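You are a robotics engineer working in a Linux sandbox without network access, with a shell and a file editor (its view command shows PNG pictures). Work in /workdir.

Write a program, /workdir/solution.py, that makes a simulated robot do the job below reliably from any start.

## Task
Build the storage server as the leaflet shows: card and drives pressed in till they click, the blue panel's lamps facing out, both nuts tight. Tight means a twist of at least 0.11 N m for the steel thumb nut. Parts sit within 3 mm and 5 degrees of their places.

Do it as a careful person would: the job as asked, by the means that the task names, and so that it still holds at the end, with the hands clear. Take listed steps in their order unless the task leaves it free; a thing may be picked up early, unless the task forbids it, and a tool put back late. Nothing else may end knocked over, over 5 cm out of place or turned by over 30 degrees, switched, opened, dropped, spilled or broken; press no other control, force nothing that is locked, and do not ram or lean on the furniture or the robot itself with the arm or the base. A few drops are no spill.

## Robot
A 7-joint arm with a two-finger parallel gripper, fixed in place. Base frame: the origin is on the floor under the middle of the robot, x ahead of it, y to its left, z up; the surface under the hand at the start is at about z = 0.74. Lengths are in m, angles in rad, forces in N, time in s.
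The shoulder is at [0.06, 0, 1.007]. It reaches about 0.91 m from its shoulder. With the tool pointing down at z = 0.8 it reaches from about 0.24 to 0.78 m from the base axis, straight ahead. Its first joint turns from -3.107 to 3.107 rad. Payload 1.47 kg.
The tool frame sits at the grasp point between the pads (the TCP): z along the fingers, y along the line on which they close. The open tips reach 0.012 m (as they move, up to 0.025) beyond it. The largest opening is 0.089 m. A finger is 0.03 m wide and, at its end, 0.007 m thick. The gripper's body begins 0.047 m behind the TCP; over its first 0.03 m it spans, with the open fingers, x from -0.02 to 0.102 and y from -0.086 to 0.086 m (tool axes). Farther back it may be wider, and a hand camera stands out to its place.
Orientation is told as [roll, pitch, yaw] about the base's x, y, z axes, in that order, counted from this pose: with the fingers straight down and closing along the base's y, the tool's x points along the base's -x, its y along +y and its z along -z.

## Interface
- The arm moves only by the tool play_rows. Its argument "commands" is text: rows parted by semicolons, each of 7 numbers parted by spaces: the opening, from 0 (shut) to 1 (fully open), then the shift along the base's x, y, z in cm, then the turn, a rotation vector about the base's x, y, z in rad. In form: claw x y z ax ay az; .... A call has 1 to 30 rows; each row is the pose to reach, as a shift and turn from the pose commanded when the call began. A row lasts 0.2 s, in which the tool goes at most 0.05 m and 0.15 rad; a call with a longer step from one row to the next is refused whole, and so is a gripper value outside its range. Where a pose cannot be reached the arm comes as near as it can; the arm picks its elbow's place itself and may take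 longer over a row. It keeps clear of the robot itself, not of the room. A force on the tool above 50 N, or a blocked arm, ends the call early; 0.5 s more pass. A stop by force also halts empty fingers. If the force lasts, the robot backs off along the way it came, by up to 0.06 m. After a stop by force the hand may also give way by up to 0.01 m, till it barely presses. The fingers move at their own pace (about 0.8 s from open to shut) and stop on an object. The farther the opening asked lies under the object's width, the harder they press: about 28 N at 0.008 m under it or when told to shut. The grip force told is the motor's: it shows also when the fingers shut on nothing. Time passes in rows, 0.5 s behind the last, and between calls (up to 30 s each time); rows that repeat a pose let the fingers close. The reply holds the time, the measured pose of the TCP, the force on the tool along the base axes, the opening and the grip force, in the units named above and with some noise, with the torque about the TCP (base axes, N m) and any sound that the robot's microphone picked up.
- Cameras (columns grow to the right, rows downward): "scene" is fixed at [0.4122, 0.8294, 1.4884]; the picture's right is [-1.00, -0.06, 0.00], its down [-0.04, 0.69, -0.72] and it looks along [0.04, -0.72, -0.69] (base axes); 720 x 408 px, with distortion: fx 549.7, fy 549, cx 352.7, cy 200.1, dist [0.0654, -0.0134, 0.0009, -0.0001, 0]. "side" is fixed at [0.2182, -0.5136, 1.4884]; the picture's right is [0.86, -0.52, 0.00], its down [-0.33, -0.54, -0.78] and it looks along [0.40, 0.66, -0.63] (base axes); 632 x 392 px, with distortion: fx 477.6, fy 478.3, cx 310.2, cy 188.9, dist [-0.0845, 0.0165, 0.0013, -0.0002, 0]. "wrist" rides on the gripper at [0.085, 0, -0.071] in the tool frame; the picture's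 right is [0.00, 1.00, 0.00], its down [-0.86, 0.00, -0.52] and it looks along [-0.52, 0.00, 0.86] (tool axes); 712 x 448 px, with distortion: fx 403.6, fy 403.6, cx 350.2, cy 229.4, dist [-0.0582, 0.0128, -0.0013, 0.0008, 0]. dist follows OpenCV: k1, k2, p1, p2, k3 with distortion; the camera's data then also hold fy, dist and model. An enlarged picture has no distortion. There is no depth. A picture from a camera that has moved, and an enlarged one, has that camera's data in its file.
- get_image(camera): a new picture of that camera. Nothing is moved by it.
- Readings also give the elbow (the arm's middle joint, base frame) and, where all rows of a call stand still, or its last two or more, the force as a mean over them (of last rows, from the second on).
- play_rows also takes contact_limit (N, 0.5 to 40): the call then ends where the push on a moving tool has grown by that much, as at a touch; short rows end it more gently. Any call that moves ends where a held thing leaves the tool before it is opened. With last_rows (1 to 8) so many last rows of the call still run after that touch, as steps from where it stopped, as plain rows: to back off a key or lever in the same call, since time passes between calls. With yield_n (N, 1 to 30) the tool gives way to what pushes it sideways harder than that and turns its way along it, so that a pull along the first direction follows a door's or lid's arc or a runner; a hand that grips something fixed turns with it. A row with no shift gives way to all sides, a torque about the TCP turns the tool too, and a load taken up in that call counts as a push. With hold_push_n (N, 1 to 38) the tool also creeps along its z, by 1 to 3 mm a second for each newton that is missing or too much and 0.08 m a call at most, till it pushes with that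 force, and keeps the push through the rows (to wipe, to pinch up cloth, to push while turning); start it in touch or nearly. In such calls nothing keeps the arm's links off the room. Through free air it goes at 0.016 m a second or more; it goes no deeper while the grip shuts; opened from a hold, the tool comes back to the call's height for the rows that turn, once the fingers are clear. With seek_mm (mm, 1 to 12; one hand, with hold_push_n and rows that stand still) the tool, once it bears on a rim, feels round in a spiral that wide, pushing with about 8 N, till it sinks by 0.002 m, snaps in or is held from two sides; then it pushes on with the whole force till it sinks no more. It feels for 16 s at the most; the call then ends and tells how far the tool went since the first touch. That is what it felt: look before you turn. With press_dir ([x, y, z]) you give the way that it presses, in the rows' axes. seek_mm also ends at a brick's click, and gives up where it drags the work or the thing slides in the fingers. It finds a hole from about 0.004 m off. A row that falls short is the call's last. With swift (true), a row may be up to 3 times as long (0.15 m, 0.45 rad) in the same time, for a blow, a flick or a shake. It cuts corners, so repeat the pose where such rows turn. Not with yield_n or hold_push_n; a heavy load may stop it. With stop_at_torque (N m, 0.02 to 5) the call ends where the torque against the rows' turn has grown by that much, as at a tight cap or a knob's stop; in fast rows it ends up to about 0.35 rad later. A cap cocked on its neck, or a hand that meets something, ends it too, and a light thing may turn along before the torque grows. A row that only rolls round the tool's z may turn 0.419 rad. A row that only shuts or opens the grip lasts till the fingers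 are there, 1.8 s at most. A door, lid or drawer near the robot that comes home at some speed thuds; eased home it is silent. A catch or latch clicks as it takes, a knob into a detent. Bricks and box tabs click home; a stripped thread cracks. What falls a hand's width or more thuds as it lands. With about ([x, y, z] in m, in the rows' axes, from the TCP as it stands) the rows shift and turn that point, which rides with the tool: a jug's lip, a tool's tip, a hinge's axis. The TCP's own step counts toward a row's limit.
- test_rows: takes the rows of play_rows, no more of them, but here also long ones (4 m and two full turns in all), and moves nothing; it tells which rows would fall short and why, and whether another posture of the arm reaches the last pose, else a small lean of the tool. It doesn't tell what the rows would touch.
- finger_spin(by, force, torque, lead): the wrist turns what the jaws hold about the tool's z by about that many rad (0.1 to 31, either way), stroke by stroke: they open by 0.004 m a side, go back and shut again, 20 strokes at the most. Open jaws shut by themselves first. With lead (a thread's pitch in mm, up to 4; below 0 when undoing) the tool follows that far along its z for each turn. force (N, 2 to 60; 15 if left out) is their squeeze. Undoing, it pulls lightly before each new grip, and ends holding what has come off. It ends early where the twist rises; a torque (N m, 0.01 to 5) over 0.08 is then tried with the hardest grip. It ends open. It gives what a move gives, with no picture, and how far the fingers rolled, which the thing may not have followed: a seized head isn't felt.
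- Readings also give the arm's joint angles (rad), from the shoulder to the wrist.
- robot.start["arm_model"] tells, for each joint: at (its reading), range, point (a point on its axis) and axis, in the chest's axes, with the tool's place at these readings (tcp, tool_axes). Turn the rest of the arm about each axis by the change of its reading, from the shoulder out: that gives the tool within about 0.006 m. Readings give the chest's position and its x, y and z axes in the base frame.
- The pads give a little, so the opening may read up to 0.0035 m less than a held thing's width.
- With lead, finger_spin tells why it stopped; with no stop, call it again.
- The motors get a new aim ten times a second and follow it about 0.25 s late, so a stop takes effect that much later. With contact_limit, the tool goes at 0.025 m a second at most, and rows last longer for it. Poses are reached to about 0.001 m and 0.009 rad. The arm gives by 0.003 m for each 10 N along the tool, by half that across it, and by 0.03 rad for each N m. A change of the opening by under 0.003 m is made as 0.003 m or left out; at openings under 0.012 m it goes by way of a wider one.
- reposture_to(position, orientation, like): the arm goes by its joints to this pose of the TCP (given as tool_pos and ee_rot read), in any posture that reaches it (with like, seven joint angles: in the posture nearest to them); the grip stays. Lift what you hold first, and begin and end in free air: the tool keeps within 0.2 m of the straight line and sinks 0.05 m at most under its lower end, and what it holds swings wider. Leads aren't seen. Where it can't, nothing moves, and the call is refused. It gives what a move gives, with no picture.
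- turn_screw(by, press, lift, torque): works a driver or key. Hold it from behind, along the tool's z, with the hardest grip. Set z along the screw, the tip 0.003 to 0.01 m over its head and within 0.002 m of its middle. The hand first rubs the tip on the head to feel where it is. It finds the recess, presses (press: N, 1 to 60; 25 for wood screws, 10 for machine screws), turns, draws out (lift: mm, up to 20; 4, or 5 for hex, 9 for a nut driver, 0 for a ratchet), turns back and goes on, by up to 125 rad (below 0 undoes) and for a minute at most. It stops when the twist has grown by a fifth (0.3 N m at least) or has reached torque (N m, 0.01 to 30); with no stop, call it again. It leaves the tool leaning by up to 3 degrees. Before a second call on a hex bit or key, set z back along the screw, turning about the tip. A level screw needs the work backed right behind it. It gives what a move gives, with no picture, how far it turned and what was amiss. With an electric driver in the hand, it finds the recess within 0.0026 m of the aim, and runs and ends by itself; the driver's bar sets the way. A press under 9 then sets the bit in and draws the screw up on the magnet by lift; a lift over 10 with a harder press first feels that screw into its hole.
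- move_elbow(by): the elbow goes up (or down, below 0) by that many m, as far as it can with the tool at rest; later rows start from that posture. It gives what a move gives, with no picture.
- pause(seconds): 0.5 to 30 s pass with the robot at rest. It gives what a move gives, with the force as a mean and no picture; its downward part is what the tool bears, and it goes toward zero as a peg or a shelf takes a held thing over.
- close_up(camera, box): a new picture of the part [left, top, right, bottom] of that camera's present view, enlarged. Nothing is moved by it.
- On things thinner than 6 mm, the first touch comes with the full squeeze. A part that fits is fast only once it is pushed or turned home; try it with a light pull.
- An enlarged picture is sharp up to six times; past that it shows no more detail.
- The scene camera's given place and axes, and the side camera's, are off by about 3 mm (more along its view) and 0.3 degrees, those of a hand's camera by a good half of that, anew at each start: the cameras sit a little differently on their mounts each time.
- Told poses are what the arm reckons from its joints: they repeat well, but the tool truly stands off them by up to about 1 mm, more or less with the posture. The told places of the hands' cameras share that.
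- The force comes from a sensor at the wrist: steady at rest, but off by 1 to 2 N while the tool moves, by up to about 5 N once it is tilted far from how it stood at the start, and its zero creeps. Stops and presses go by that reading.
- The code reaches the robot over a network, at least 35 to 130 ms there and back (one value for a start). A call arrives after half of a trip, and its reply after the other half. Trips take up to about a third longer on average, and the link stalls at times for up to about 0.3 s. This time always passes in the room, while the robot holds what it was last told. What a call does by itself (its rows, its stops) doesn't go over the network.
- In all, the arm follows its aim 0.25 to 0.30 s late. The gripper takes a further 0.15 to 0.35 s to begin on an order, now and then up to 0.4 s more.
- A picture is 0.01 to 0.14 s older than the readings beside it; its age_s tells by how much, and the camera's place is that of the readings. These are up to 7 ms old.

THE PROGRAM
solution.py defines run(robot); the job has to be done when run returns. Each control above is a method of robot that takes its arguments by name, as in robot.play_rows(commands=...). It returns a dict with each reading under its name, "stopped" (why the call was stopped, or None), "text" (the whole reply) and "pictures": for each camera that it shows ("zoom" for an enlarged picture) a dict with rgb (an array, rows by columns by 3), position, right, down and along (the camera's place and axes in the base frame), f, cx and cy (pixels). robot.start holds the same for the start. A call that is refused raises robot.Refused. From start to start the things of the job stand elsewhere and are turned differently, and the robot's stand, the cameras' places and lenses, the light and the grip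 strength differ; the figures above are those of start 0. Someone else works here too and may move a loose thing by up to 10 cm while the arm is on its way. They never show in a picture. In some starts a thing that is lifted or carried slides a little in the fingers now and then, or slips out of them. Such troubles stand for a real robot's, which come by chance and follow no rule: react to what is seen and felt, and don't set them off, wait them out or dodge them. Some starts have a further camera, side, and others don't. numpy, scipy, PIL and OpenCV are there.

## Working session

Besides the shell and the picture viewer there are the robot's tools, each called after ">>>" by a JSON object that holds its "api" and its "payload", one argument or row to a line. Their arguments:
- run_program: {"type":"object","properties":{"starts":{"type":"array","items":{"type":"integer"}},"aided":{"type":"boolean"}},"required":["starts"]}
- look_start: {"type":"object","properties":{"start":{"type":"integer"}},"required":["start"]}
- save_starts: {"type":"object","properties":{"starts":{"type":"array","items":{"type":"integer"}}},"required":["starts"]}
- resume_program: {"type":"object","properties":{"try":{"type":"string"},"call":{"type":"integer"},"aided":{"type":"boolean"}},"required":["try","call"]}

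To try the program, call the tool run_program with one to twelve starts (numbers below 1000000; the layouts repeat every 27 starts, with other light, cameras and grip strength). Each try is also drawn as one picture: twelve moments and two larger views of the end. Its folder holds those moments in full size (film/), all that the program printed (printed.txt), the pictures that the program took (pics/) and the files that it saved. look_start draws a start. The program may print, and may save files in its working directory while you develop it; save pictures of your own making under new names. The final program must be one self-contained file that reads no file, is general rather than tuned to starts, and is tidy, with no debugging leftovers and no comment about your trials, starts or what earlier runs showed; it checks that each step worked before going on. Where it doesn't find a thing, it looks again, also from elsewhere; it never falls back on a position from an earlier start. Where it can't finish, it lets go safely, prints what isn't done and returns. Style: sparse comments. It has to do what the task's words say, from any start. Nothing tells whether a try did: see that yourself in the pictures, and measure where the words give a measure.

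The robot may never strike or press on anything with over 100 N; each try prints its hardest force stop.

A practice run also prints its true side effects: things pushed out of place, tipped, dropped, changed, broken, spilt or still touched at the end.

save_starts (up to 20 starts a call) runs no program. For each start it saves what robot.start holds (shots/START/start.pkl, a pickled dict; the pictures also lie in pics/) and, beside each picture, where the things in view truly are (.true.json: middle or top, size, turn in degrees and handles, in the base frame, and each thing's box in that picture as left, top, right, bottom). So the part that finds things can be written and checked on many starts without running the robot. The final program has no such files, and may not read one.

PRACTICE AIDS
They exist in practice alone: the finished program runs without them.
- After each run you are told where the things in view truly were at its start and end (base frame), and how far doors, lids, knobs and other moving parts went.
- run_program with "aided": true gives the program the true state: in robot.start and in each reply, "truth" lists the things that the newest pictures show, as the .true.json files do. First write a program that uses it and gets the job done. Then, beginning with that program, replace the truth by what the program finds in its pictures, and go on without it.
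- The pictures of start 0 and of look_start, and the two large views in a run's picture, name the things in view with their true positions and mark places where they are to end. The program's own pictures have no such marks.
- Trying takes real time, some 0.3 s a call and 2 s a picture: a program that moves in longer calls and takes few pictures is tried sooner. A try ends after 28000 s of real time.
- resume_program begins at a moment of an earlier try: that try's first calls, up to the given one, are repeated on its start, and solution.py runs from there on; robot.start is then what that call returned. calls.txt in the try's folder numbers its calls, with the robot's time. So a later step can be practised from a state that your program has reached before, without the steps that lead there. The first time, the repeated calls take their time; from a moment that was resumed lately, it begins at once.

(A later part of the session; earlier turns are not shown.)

>>> {"api": "run_program", "payload": {
  "starts": [4,6,13,18]
}}

```text
start 4: the program ran to its end; ended at 795 s after 317 calls; force stops 1, the hardest at 50 N; side effects: none; picture: runs/039_start4/film.png
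truly, at the start (base frame, m): server frame middle [0.652, 0.127, 0.807], turned -1.0 degrees; server fan middle [0.71, 0.384, 0.788], turned -94.0 degrees; dust screen middle [0.703, 0.29, 0.796], turned -94.0 degrees; drive comb middle [0.39, 0.207, 0.748], turned 115.0 degrees; front panel middle [0.662, -0.113, 0.803], turned -90.0 degrees; vented panel middle [0.699, -0.112, 0.803], turned -90.0 degrees; side panel middle [0.736, -0.112, 0.803], turned -90.0 degrees; side panel middle [0.773, -0.112, 0.803], turned -90.0 degrees; server lid middle [0.549, -0.069, 0.754], turned 9.0 degrees; hard drive middle [0.611, 0.41, 0.798], turned -94.0 degrees; hard drive middle [0.608, 0.366, 0.798], turned -94.0 degrees; hard drive middle [0.605, 0.323, 0.798], turned -94.0 degrees; hard drive middle [0.601, 0.279, 0.798], turned -94.0 degrees; controller card middle [0.513, 0.351, 0.777], turned -94.0 degrees; steel thumb nut middle [0.513, 0.119, 0.747], turned 101.0 degrees; steel thumb nut middle [0.468, 0.117, 0.747], turned -27.0 degrees
truly, at the end (base frame, m): server frame middle [0.652, 0.127, 0.807], turned -1.0 degrees; server fan middle [0.75, 0.312, 0.747], turned -90.0 degrees; dust screen middle [0.652, 0.193, 0.8], turned -1.0 degrees; drive comb middle [0.39, 0.207, 0.748], turned 115.0 degrees; front panel middle [0.662, -0.113, 0.803], turned -90.0 degrees; vented panel middle [0.699, -0.112, 0.803], turned -90.0 degrees; side panel middle [0.736, -0.112, 0.803], turned -90.0 degrees; side panel middle [0.773, -0.112, 0.803], turned -90.0 degrees; server lid middle [0.547, -0.078, 0.754], turned 11.0 degrees; hard drive middle [0.573, 0.401, 0.798], turned -95.0 degrees; hard drive middle [0.569, 0.357, 0.798], turned -95.0 degrees; hard drive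 middle [0.566, 0.313, 0.798], turned -95.0 degrees; hard drive middle [0.523, -0.003, 0.759], turned -78.0 degrees; controller card middle [0.651, 0.064, 0.784], turned -1.0 degrees; steel thumb nut middle [0.513, 0.119, 0.747], turned 101.0 degrees; steel thumb nut middle [0.468, 0.117, 0.747], turned -27.0 degrees
the fan slipped out of the fingers
FAILED the fan cannot be taken up as it lies
the screen slipped out of the fingers
OK screen
the card slipped out of the fingers
OK card
the drive slipped out of the fingers
missed the drive
FAILED the drive cannot be taken up as it lies
the server is built
END 4 794.9

start 6: the program ran to its end; ended at 1399 s after 545 calls; force stops 0; side effects: server fan was dropped, not set down; server drive3 was dropped, not set down; picture: runs/039_start6/film.png
truly, at the start (base frame, m): server frame middle [0.551, 0.048, 0.807], turned 6.0 degrees; server fan middle [0.71, 0.311, 0.788], turned -94.0 degrees; dust screen middle [0.704, 0.217, 0.796], turned -94.0 degrees; drive comb middle [0.343, 0.107, 0.748], turned 33.0 degrees; front panel middle [0.662, -0.165, 0.803], turned -90.0 degrees; vented panel middle [0.699, -0.165, 0.803], turned -90.0 degrees; side panel middle [0.736, -0.165, 0.803], turned -90.0 degrees; side panel middle [0.773, -0.165, 0.803], turned -90.0 degrees; server lid middle [0.526, -0.174, 0.754], turned 0.0 degrees; hard drive middle [0.611, 0.336, 0.798], turned -94.0 degrees; hard drive middle [0.608, 0.292, 0.798], turned -94.0 degrees; hard drive middle [0.606, 0.248, 0.798], turned -94.0 degrees; hard drive middle [0.603, 0.204, 0.798], turned -94.0 degrees; controller card middle [0.513, 0.276, 0.777], turned -94.0 degrees; steel thumb nut middle [0.415, 0.0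, 0.747], turned -131.0 degrees; steel thumb nut middle [0.418, -0.141, 0.747], turned 0.0 degrees
truly, at the end (base frame, m): server frame middle [0.551, 0.048, 0.807], turned 6.0 degrees; server fan middle [0.547, 0.095, 0.792], turned -174.0 degrees; dust screen middle [0.545, 0.113, 0.8], turned 6.0 degrees; drive comb middle [0.343, 0.107, 0.748], turned 33.0 degrees; front panel middle [0.662, -0.165, 0.803], turned -90.0 degrees; vented panel middle [0.699, -0.165, 0.803], turned -90.0 degrees; side panel middle [0.736, -0.165, 0.803], turned -90.0 degrees; side panel middle [0.773, -0.165, 0.803], turned -90.0 degrees; server lid middle [0.526, -0.174, 0.754], turned 0.0 degrees; hard drive middle [0.598, 0.333, 0.798], turned -95.0 degrees; hard drive middle [0.594, 0.289, 0.798], turned -95.0 degrees; hard drive middle [0.59, 0.245, 0.798], turned -95.0 degrees; hard drive middle [0.516, 0.038, 0.806], turned 6.0 degrees; controller card middle [0.558, -0.015, 0.784], turned 6.0 degrees; steel thumb nut middle [0.415, 0.0, 0.747], turned -131.0 degrees; steel thumb nut middle [0.418, -0.141, 0.747], turned 0.0 degrees
the fan slipped out of the fingers
the fan slipped out of the fingers
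the fan slipped out of the fingers
OK fan
the screen slipped out of the fingers
OK screen
the card slipped out of the fingers
OK card
the drive slipped out of the fingers
OK drive
the server is built
END 4 1398.6

start 13: the program ran to its end; ended at 888 s after 362 calls; force stops 1, the hardest at 50 N; side effects: none; picture: runs/039_start13/film.png
truly, at the start (base frame, m): server frame middle [0.665, 0.135, 0.807], turned 59.0 degrees; server fan middle [0.718, 0.403, 0.788], turned -88.0 degrees; dust screen middle [0.722, 0.309, 0.796], turned -88.0 degrees; drive comb middle [0.426, 0.183, 0.748], turned -168.0 degrees; front panel middle [0.65, -0.069, 0.803], turned -91.0 degrees; vented panel middle [0.687, -0.07, 0.803], turned -91.0 degrees; side panel middle [0.724, -0.07, 0.803], turned -91.0 degrees; side panel middle [0.761, -0.07, 0.803], turned -91.0 degrees; server lid middle [0.538, -0.075, 0.754], turned 2.0 degrees; hard drive middle [0.618, 0.418, 0.798], turned -88.0 degrees; hard drive middle [0.619, 0.375, 0.798], turned -88.0 degrees; hard drive middle [0.621, 0.331, 0.798], turned -88.0 degrees; hard drive middle [0.622, 0.287, 0.798], turned -88.0 degrees; controller card middle [0.526, 0.349, 0.777], turned -88.0 degrees; steel thumb nut middle [0.408, 0.252, 0.747], turned 99.0 degrees; steel thumb nut middle [0.419, 0.073, 0.747], turned -123.0 degrees
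truly, at the end (base frame, m): server frame middle [0.656, 0.138, 0.807], turned 59.0 degrees; server fan middle [0.615, 0.162, 0.792], turned -99.0 degrees; dust screen middle [0.66, 0.29, 0.76], turned -12.0 degrees; drive comb middle [0.426, 0.183, 0.748], turned -168.0 degrees; front panel middle [0.65, -0.069, 0.803], turned -91.0 degrees; vented panel middle [0.687, -0.07, 0.803], turned -91.0 degrees; side panel middle [0.724, -0.07, 0.803], turned -91.0 degrees; side panel middle [0.761, -0.07, 0.803], turned -91.0 degrees; server lid middle [0.538, -0.075, 0.754], turned 2.0 degrees; hard drive middle [0.578, 0.417, 0.798], turned -90.0 degrees; hard drive middle [0.579, 0.373, 0.798], turned -90.0 degrees; hard drive middle [0.579, 0.328, 0.798], turned -90.0 degrees; hard drive middle [0.586, 0.285, 0.805], turned -89.0 degrees; controller card middle [0.71, 0.106, 0.784], turned 59.0 degrees; steel thumb nut middle [0.408, 0.252, 0.747], turned 99.0 degrees; steel thumb nut middle [0.419, 0.073, 0.747], turned -123.0 degrees
the fan slipped out of the fingers
OK fan
the screen slipped out of the fingers
FAILED the screen cannot be taken up as it lies
the card slipped out of the fingers
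missed the card
missed the card
missed the card
OK card
the drive slipped out of the fingers
FAILED the drive cannot be taken up as it lies
the server is built
END 4 887.8

start 18: the program ran to its end; ended at 725 s after 312 calls; force stops 0; side effects: none; picture: runs/039_start18/film.png
truly, at the start (base frame, m): server frame middle [0.619, 0.157, 0.807], turned -83.0 degrees; server fan middle [0.719, 0.396, 0.788], turned -91.0 degrees; dust screen middle [0.717, 0.302, 0.796], turned -91.0 degrees; drive comb middle [0.446, 0.141, 0.748], turned 33.0 degrees; front panel middle [0.662, -0.065, 0.803], turned -90.0 degrees; vented panel middle [0.699, -0.065, 0.803], turned -90.0 degrees; side panel middle [0.736, -0.065, 0.803], turned -90.0 degrees; side panel middle [0.773, -0.065, 0.803], turned -90.0 degrees; server lid middle [0.477, -0.051, 0.754], turned 130.0 degrees; hard drive middle [0.62, 0.417, 0.798], turned -91.0 degrees; hard drive middle [0.619, 0.373, 0.798], turned -91.0 degrees; hard drive middle [0.618, 0.329, 0.798], turned -91.0 degrees; hard drive middle [0.617, 0.285, 0.798], turned -91.0 degrees; controller card middle [0.525, 0.352, 0.777], turned -91.0 degrees; steel thumb nut middle [0.458, 0.31, 0.747], turned 87.0 degrees; steel thumb nut middle [0.43, 0.219, 0.747], turned -163.0 degrees
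truly, at the end (base frame, m): server frame middle [0.619, 0.157, 0.807], turned -83.0 degrees; server fan middle [0.666, 0.163, 0.792], turned 98.0 degrees; dust screen middle [0.685, 0.167, 0.819], turned -82.0 degrees; drive comb middle [0.446, 0.141, 0.748], turned 33.0 degrees; front panel middle [0.662, -0.065, 0.803], turned -90.0 degrees; vented panel middle [0.699, -0.065, 0.803], turned -90.0 degrees; side panel middle [0.736, -0.065, 0.803], turned -90.0 degrees; side panel middle [0.773, -0.065, 0.803], turned -90.0 degrees; server lid middle [0.477, -0.051, 0.754], turned 130.0 degrees; hard drive middle [0.578, 0.412, 0.798], turned -92.0 degrees; hard drive middle [0.577, 0.368, 0.798], turned -92.0 degrees; hard drive middle [0.576, 0.324, 0.798], turned -92.0 degrees; hard drive middle [0.608, 0.192, 0.806], turned -83.0 degrees; controller card middle [0.556, 0.15, 0.784], turned -83.0 degrees; steel thumb nut middle [0.396, 0.314, 0.747], turned 83.0 degrees; steel thumb nut middle [0.43, 0.219, 0.747], turned -163.0 degrees
the fan slipped out of the fingers
the fan sticks; trying again
OK fan
the screen slipped out of the fingers
FAILED the screen cannot be taken up as it lies
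the card slipped out of the fingers
OK card
the drive slipped out of the fingers
OK drive
the server is built
END 4 724.5
```

```bash
cd /workdir; f(){ grep -E "^(==|plan|confirm|##|dropped|   !!| grip|roomiest)" runs/$1/debug.txt | cut -c1-${2:-210}; }; f 039_start6 | sed -n 1,48p; echo; f 039_start4 | sed -n '/== drive/,$p'
```

```text
== fan 81.0
 grip drive 9.3 27.8 [-0.   0.5 -0.1] [2. 0. 1.] [-0.1  0.3  0. ] slack 134 [0.11 0.47]
 grip fan 14.8 28.1 [-0.3  0.1  0.2] [ 3.  2. -2.] [ 0.1 -0.1  0.2] slack 12 [-0.11  2.06]
dropped fan row 16 of 29
## the fan slipped out of the fingers
confirm [(0.49, ([-0.01,  1.  , -0.01])), (0.49, ([-0.01,  1.  ,  0.01])), (0.49, ([ 0.01,  1.  , -0.01])), (0.49, ([0.01, 1.  , 0.01]))] [686.2 106.7 747.4]
roomiest 125.0
plan 69 80.0 tool [-0.16  0.08 -0.98] (([  0. ,   1. ,  -0. , 746.8]), ([[ -0.15,   0.09,  -0.98],
 grip fan 80.0 28.0 [-0.2 -0.3 -0.5] [-1. -1.  3.] [-0.2 -0.5  2.4] slack 47 [-0.18  0.45]
confirm [(0.5, ([-0.,  1., -0.])), (0.5, ([-0.,  1.,  0.])), (0.5, ([ 0.,  1., -0.])), (0.5, ([0., 1., 0.]))] [375.1 448.5 748.1]
roomiest 125.0
plan 17 80.0 tool [ 0.38  0.67 -0.64] (([  0. ,   0. ,   1. , 739.3]), ([[ -0.64,  -0.  ,  -0.77],
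 grip fan 80.0 27.8 [ 0.4 -0.3 -0.4] [-2.  4. -1.] [ 0.4 -0.2  2.5] slack 306 [-1.93 -1.44]
   !! 270.6 ['out of reach, approached as far as the arm can: row 13 (row 13: joint 1 at its end (1 is at the shoulder); short by 0.001 m and 0.105 rad)'] [380. 447. 988.] w 80.0
## move stopped [380. 447. 988.] [389. 448. 808.]
   !! 272.3 ['out of reach, approached as far as the arm can: row 1 (row 1: joint 1 at its end (1 is at the shoulder); short by 0.005 m and 0.017 rad)'] [380. 447. 995.] w 80.0
   !! 273.9 ['heard: thud'] [380. 447. 995.] w 86.1
   !! 276.4 ['out of reach, approached as far as the arm can: row 2 (row 2: joint 1 at its end (1 is at the shoulder); short by 0.001 m and 0.14 rad)'] [ 376.  427. 1026.] w 86.1
## move stopped [ 376.  427. 1026.] [ 375.  428. 1029.]
confirm [(0.51, ([-0.01,  1.  ,  0.  ])), (0.5, ([0.  , 1.  , 0.01])), (0.5, ([-0.  ,  1.  , -0.01])), (0.5, ([ 0.,  1., -0.]))] [344.2 470.7 747.7]
roomiest 125.0
plan 17 80.0 tool [ 0.4   0.29 -0.87] (([  0. ,   0. ,   1. , 739.3]), ([[  0.75,  -0.43,  -0.5 ],
 grip fan 80.0 27.9 [-0.5  0.  -0.5] [ 1. -4. -0.] [ 0.1 -0.5  2.7] slack 271 [-0.3  -1.42]
confirm [(0.46, ([-0.,  0.,  1.])), (0.46, ([1., 0., 0.])), (0.46, ([ 0.,  0., -1.])), (0.46, ([-1.,  0., -0.]))] [375.4 449.1 781.1]
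plan 40 15 tool [ 0.  0. -1.] None
 grip fan 14.8 27.8 [0.  0.2 0.7] [ 2.  1. -0.] [ 0.3 -0.3  0.3] slack 170 [-0.09  3.01]
   !! 409.3 ['stopped in row 1: the held thing left the tool; the commanded pose is now the measured one'] [375. 449. 860.] w 0.0
## the fan slipped out of the fingers
confirm [(0.51, ([-0.,  1.,  0.])), (0.51, ([-0.,  1., -0.])), (0.51, ([0., 1., 0.])), (0.51, ([ 0.,  1., -0.]))] [408.9 424.  747.3]
roomiest 125.0
plan 14 80.0 tool [ 0.43 -0.25 -0.87] (([  0. ,   0. ,   1. , 739.3]), ([[  0.75,  -0.43,  -0.5 ],
 grip fan 80.0 27.9 [-0.5  0.1 -0.3] [-2.  1.  2.] [-0.2 -1.3  2.6] slack 175 [ 0.06 -0.96]
   !! 485.6 ['heard: thud', 'stopped in row 4: the held thing left the tool; the commanded pose is now the measured one'] [363. 455. 878.] w 62.1
## move stopped [363. 455. 878.] [363. 455. 807.]
## the fan slipped out of the fingers
confirm [(0.54, ([1.  , 0.01, 0.  ])), (0.54, ([-0.  ,  0.01,  1.  ])), (0.54, ([ 0.  ,  0.01, -1.  ])), (0.54, ([-1.  ,  0.01, -0.  ]))] [375.2 449.1 779.7]
roomiest 125.0
plan 23 15.0 tool [-0.25 -0.43 -0.87] (([  0. ,   0. ,   1. , 739.3]), ([[  0.75,  -0.43,  -0.5 ],
 grip fan 15.1 28.2 [-0.4 -0.2 -0.5] [-0. -2.  1.] [-0.2 -0.1  0.5] slack 30 [-0.28 -0.16]
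confirm [(0.52, ([ 0.01, -0.  ,  1.  ])), (0.52, ([-1.  , -0.  ,  0.01])), (0.52, ([ 1.  , -0.  , -0.01])), (0.52, ([-0.01, -0.  , -1.  ]))] [374.9 449.5 780.2]
plan 4 15 tool [-0.01  0.   -1.  ] None
 grip fan 14.8 28.0 [-0.3 -0.   0.1] [ 0. -3.  3.] [ 0.1 -0.6  0.5] slack 169 [-0.21 -1.76]
== screen 657.5
 grip screen 2.9 24.7 [0.2 0.  0.1] [-3.  0. -1.] [ 0.2 -0.6  0.3] slack 53 [-0.56  1.75]
dropped screen row 7 of 27
## the screen slipped out of the fingers
confirm [(0.65, ([-0. ,  0.6,  0.8])), (0.65, ([ 0. , -0.6,  0.8])), (0.58, ([-0. , -0.6, -0.8])), (0.58, ([ 0. ,  0.6, -0.8]))] [653.6 216.8 787.5]
roomiest 125.0

== drive 656.6
 grip drive 9.6 28.5 [ 0.2 -0.2  0.7] [ 0. -1.  1.] [0.6 0.3 0.1] slack 146 [-0.1   0.54]
dropped drive row 19 of 28
## the drive slipped out of the fingers
confirm [(0.42, ([ 0.,  1., -0.])), (0.42, ([-0.,  1.,  0.])), (0.26, ([ 0.01, -1.  ,  0.01])), (0.26, ([-0.01, -1.  , -0.01]))] [740.5 310.6 750.5]
roomiest 138.0
plan 86 70.0 tool [ 0.03  0.34 -0.94] (([  0. ,   1. ,   0. , 743.7]), ([[  0.34,   0.  ,  -0.94],
   !! 746.1 ['stops so far: 1, the hardest at 50 N', 'stopped in row 1: the force on the tool passed its limit at 50 N (the readings are from after the stop); the commanded pose is now the measu'] [745. 312. 78
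 grip drive 0.0 22.2 [  4.9   4.7 -13.3] [-16.  -4.  -2.] [ 2.1 -0.7  0.9] slack 10 [ 0.56 -1.1 ]
   !! 748.9 ['stops so far: 1, the hardest at 50 N'] [745. 311. 783.] w 78.0
## missed the drive
   !! 750.0 ['stops so far: 1, the hardest at 50 N'] [742. 298. 825.] w 78.0
   !! 753.5 ['stops so far: 1, the hardest at 50 N'] [ 572.  225. 1027.] w 78.0
   !! 758.4 ['stops so far: 1, the hardest at 50 N'] [ 618.  255. 1030.] w 88.8
   !! 760.3 ['stops so far: 1, the hardest at 50 N'] [ 615.  368. 1034.] w 88.8
   !! 763.0 ['stops so far: 1, the hardest at 50 N'] [ 701.  179. 1034.] w 88.8
   !! 765.1 ['stops so far: 1, the hardest at 50 N'] [ 572.  134. 1029.] w 88.8
   !! 767.7 ['stops so far: 1, the hardest at 50 N'] [ 496.  300. 1029.] w 88.8
   !! 778.2 ['stops so far: 1, the hardest at 50 N'] [733. 166. 993.] w 88.8
   !! 779.5 ['stops so far: 1, the hardest at 50 N'] [733. 166. 985.] w 88.8
   !! 782.3 ['stops so far: 1, the hardest at 50 N'] [605. 252. 986.] w 88.8
   !! 785.2 ['stops so far: 1, the hardest at 50 N'] [660.  31. 986.] w 88.8
confirm [(0.53, ([ 0.74,  0.67, -0.  ])), (0.54, ([-0.74,  0.67,  0.  ])), (0.36, ([-0.74, -0.67, -0.  ])), (0.34, ([ 0.74, -0.67,  0.  ]))] [834.3 191.3 795.8]
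roomiest 138.0
## FAILED the drive cannot be taken up as it lies
   !! 793.6 ['stops so far: 1, the hardest at 50 N'] [ 509.   23. 1069.] w 88.8
## the server is built
   !! 794.9 ['stops so far: 1, the hardest at 50 N'] [ 509.   23. 1069.] w 88.8
## END 4 794.9
```

```bash
cd /workdir; f(){ grep -E "^(==|plan|confirm|##|dropped|   !!| grip|  recheck)" runs/$1/debug.txt | grep -v "\['stops so far: 1, the hardest at 50 N'\]" | cut -c1-${2:-190}; }; f 039_start13 | sed -n '/== screen/,$p'; f 039_start18 | sed -n '/== screen/,/== card/p';  f 039_start4 | sed -n '/== fan/,/== screen/p'; ls runs/039_start13/pics | head -40 | tr '\n' ' '
```

```text
== screen 303.7
 grip screen 2.9 25.1 [ 0.1 -0.1 -0.1] [ 0.  0. -1.] [-0.4  0.2 -0.7] slack 57 [-0.26  1.92]
dropped screen row 18 of 36
## the screen slipped out of the fingers
confirm [(0.59, ([ 0.28, -0.96,  0.01])), (0.59, ([-0.28,  0.96,  0.01])), (0.51, ([0.27, 0.96, 0.01])), (0.51, ([-0.27, -0.96,  0.01]))] [629.2 284.6 760.9]
  recheck drive rack [0. 0.]
  recheck frame [0. 0.]
## FAILED the screen cannot be taken up as it lies
== card 369.1
 grip drive 9.7 28.1 [ 0.6 -0.1  0.3] [ 2.  2. -2.] [-0.2  0.2 -0.6] slack 153 [-0.08  0.48]
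 grip card 1.5 23.9 [ 0.3 -0.4  0.3] [-2. -2.  1.] [-0.8  0.2 -0.6] slack 168 [-0.24  2.13]
dropped card row 12 of 39
## the card slipped out of the fingers
confirm [(0.49, ([-0.01,  0.94,  0.34])), (0.43, ([ 0.01,  0.94, -0.34])), (0.34, ([ 0.01, -0.94,  0.34])), (0.31, ([-0.01, -0.94, -0.34]))] [450.3 316.3 750.8]
  recheck drive rack [0. 0.]
  recheck comb [0. 0.]
  recheck nut [0. 0.]
plan 83 84.0 tool [ 0.31  0.14 -0.94] (([  0. ,   1. ,   0. , 847.6]), ([[  0.  ,   0.  ,  -1.  ],
   !! 481.6 ['stops so far: 1, the hardest at 50 N', 'stopped in row 3: the force on the tool passed its limit at 50 N (the readings are from after the stop); the commanded pose is now the m
 grip card 0.0 17.8 [ 5.7 -0.4 -7.8] [21.  9.  8.] [-0.4  0.8  0.2] slack 297 [-0.03  0.8 ]
## missed the card
confirm [(0.46, ([-0.02,  1.  ,  0.05])), (0.41, ([ 0.02,  1.  , -0.04])), (0.33, ([ 0.02, -1.  ,  0.05])), (0.3, ([-0.02, -1.  , -0.04]))] [450.4 316.8 747.5]
  recheck drive rack [0.8 2. ]
  recheck comb [0. 0.]
  recheck nut [0. 0.]
plan 84 84.0 tool [ 0.05 -0.   -1.  ] (([ -0. ,   1. ,  -0. , 847.6]), ([[  0.  ,   0.  ,  -1.  ],
 grip card 0.0 22.1 [ -7.8  -1.5 -11.8] [ -8. -17.   4.] [ 0.4 -2.  20.2] slack 229 [-0.16 -2.92]
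## missed the card
confirm [(0.43, ([-0.02,  1.  ,  0.04])), (0.38, ([ 0.01,  1.  , -0.05])), (0.3, ([ 0.02, -1.  ,  0.04])), (0.27, ([-0.01, -1.  , -0.05]))] [450.4 322.3 747.1]
  recheck drive rack [0. 0.]
  recheck comb [0. 0.]
  recheck nut [0. 0.]
plan 99 49.5 tool [ 0.04  0.   -1.  ] (([ -0. ,   1. ,  -0. , 847.6]), ([[  0.  ,   0.  ,  -1.  ],
   !! 643.0 ['stops so far: 1, the hardest at 50 N', 'stopped in row 3: the held thing left the tool; the commanded pose is now the measured one'] [437. 356. 770.] w 0.0
 grip card 0.0 21.5 [-0.   1.4 -1. ] [-3.  6. -1.] [0.  0.5 0.6] slack 209 [0.33 2.13]
## missed the card
confirm [(0.47, ([ 0.01,  1.  , -0.05])), (0.38, ([-0.01,  1.  ,  0.03])), (0.33, ([-0.01, -1.  , -0.05])), (0.28, ([ 0.01, -1.  ,  0.03]))] [417.4 301.6 747. ]
  recheck drive rack [0. 0.]
  recheck comb [0. 0.]
  recheck nut [0. 0.]
plan 93 84.0 tool [-0.19 -0.1  -0.98] (([ -0. ,   1. ,  -0. , 847.6]), ([[  0.17,   0.  ,  -0.98],
 grip card 84.0 27.5 [ 0.  -0.3 -0.6] [-7.  1. -3.] [-0.1  1.4  2.2] slack 196 [0.33 0.27]
confirm [(0.47, ([ 0.01,  1.  , -0.03])), (0.39, ([-0.01,  1.  ,  0.02])), (0.34, ([-0.01, -1.  , -0.03])), (0.28, ([ 0.01, -1.  ,  0.02]))] [555.4 398.3 847.5]
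  recheck drive rack [0. 0.]
plan 9 1.6 tool [1.   0.01 0.03] None
 grip card 1.5 24.1 [-0.   1.3  0.8] [-4. -1.  2.] [1.9 1.  0.7] slack 236 [0.44 1.12]
   !! 824.0 ['heard: snap', 'stops so far: 1, the hardest at 50 N'] [709. 107. 825.] w 1.5
== drive 832.8
 grip drive 9.1 28.2 [0.7 0.2 0.1] [ 0.  2. -1.] [-0.2  0.5 -0.5] slack 123 [0.57 0.74]
dropped drive row 4 of 37
## the drive slipped out of the fingers
confirm [(0.39, ([-0.28, -0.96,  0.04])), (0.36, ([ 0.28, -0.96, -0.02])), (0.36, ([0.28, 0.96, 0.03])), (0.36, ([-0.28,  0.96, -0.03]))] [666.5 290.7 756.4]
  recheck drive rack [0. 0.]
  recheck frame [0. 0.]
## FAILED the drive cannot be taken up as it lies
## the server is built
## END 4 887.8
== screen 341.6
 grip screen 2.7 25.5 [ 0.2  0.3 -0.7] [ 0.  4. -0.] [-0.3 -0.4  1.9] slack 61 [ 0.14 -1.02]
dropped screen row 10 of 15
## the screen slipped out of the fingers
confirm [(0.6, ([ 0.35, -0.21, -0.91])), (0.6, ([-0.36,  0.21, -0.91])), (0.63, ([-0.34, -0.2 ,  0.92])), (0.63, ([0.34, 0.2 , 0.92]))] [684.7 167.  820.9]
  recheck drive rack [0. 0.]
  recheck panel rack [0. 0.]
  recheck frame [0. 0.]
## FAILED the screen cannot be taken up as it lies
== card 403.7
== fan 80.5
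 grip drive 9.2 28.2 [0.4 0.1 0.4] [2. 0. 1.] [0.4 0.9 0.2] slack 106 [0.38 0.71]
 grip fan 15.2 27.7 [-0.1 -0.2  0.4] [-2.  2.  0.] [-0.1  0.3 -0.1] slack 14 [0.13 2.26]
dropped fan row 17 of 28
## the fan slipped out of the fingers
confirm [(0.51, ([ 0.01,  1.  , -0.01])), (0.5, ([0.01, 1.  , 0.01])), (0.51, ([-0.01,  1.  ,  0.01])), (0.51, ([-0.01,  1.  , -0.01]))] [736.3 299.6 747.8]
  recheck drive rack [0. 0.]
  recheck frame [0. 0.]
## FAILED the fan cannot be taken up as it lies
== screen 186.8
000_scene.json 000_scene.png 000_side.json 000_side.png 000_wrist.json 000_wrist.png 005_wrist.json 005_wrist.png 007_wrist.json 007_wrist.png 010_wrist.json 010_wrist.png 012_wrist.json 012_wrist.png 015_wrist.json 015_wrist.png 018_wrist.json 018_wrist.png 020_wrist.json 020_wrist.png 023_wrist.json 023_wrist.png 025_wrist.json 025_wrist.png 036_wrist.json 036_wrist.png 040_wrist.json 040_wrist.png 053_wrist.json 053_wrist.png 057_wrist.json 057_wrist.png 072_wrist.json 072_wrist.png 084_wrist.json 084_wrist.png 086_wrist.json 086_wrist.png 089_wrist.json 089_wrist.png 
```

```bash
cd /workdir/s; ls; wc -l *.py; cat mk.py; cat ed.py
```

```text
a_geom.py
at.py
b_arm.py
c_shapes.py
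d_vision.py
dr.py
drops.txt
e2_fallen.py
e_search.py
ed.py
f2_regrasp.py
f_plan.py
g_build.py
m1.png
mk.py
o1.txt
o2.txt
off.py
old
res0.pkl
res1.pkl
resume.txt
t1.py
t10.py
t11.py
t12.py
t13.py
t13b.py
t14.py
t15.py
t16.py
t17.py
t18.py
t2.py
t3.py
t4.py
t5.py
t6.py
t7.py
t8.py
t9.py
x_collect.py
x_drop.py
x_drop2.py
x_hand.py
x_push.py
x_rec.py
x_resume.py
x_seek.py
x_small.py
x_test.py
z_debug.py
   116 a_geom.py
     4 at.py
   109 b_arm.py
   197 c_shapes.py
   191 d_vision.py
    11 dr.py
   181 e2_fallen.py
   130 e_search.py
     5 ed.py
   131 f2_regrasp.py
   199 f_plan.py
   695 g_build.py
     5 mk.py
    41 off.py
    19 t1.py
    25 t10.py
     7 t11.py
    10 t12.py
    20 t13.py
    14 t13b.py
    11 t14.py
    14 t15.py
    17 t16.py
    21 t17.py
     7 t18.py
    12 t2.py
    19 t3.py
    22 t4.py
    15 t5.py
    34 t6.py
    13 t7.py
    20 t8.py
    12 t9.py
    19 x_collect.py
    30 x_drop.py
    32 x_drop2.py
    16 x_hand.py
     7 x_push.py
    39 x_rec.py
    23 x_resume.py
     5 x_seek.py
    19 x_small.py
     7 x_test.py
    25 z_debug.py
  2549 total
import sys,re
src=''.join(open('/workdir/s/%s.py'%n).read() for n in ('a_geom','b_arm','c_shapes','d_vision','e_search','e2_fallen','f_plan','f2_regrasp','g_build'))
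if 'final' in sys.argv: src=''.join(l for l in src.splitlines(True) if not l.lstrip().startswith('DEBUG'))
else: src+='\n'+open('/workdir/s/z_debug.py').read()+''.join(open('/workdir/s/%s.py'%n).read() for n in sys.argv[1:])
compile(src,'solution.py','exec'); open('/workdir/solution.py','w').write(src); print(len(src.splitlines()),'lines')
def sub(f,a,b):
    s=open(f).read(); assert s.count(a)==1,(f,s.count(a),a); open(f,'w').write(s.replace(a,b))
def cut(f,a,b,new):
    s=open(f).read(); i=s.index(a); j=s.index(b,i) if b else len(s); open(f,'w').write(s[:i]+new+s[j:])
A,B,C,D,E,P,G=[n+'.py' for n in ('a_geom','b_arm','c_shapes','d_vision','e_search','f_plan','g_build')]
```

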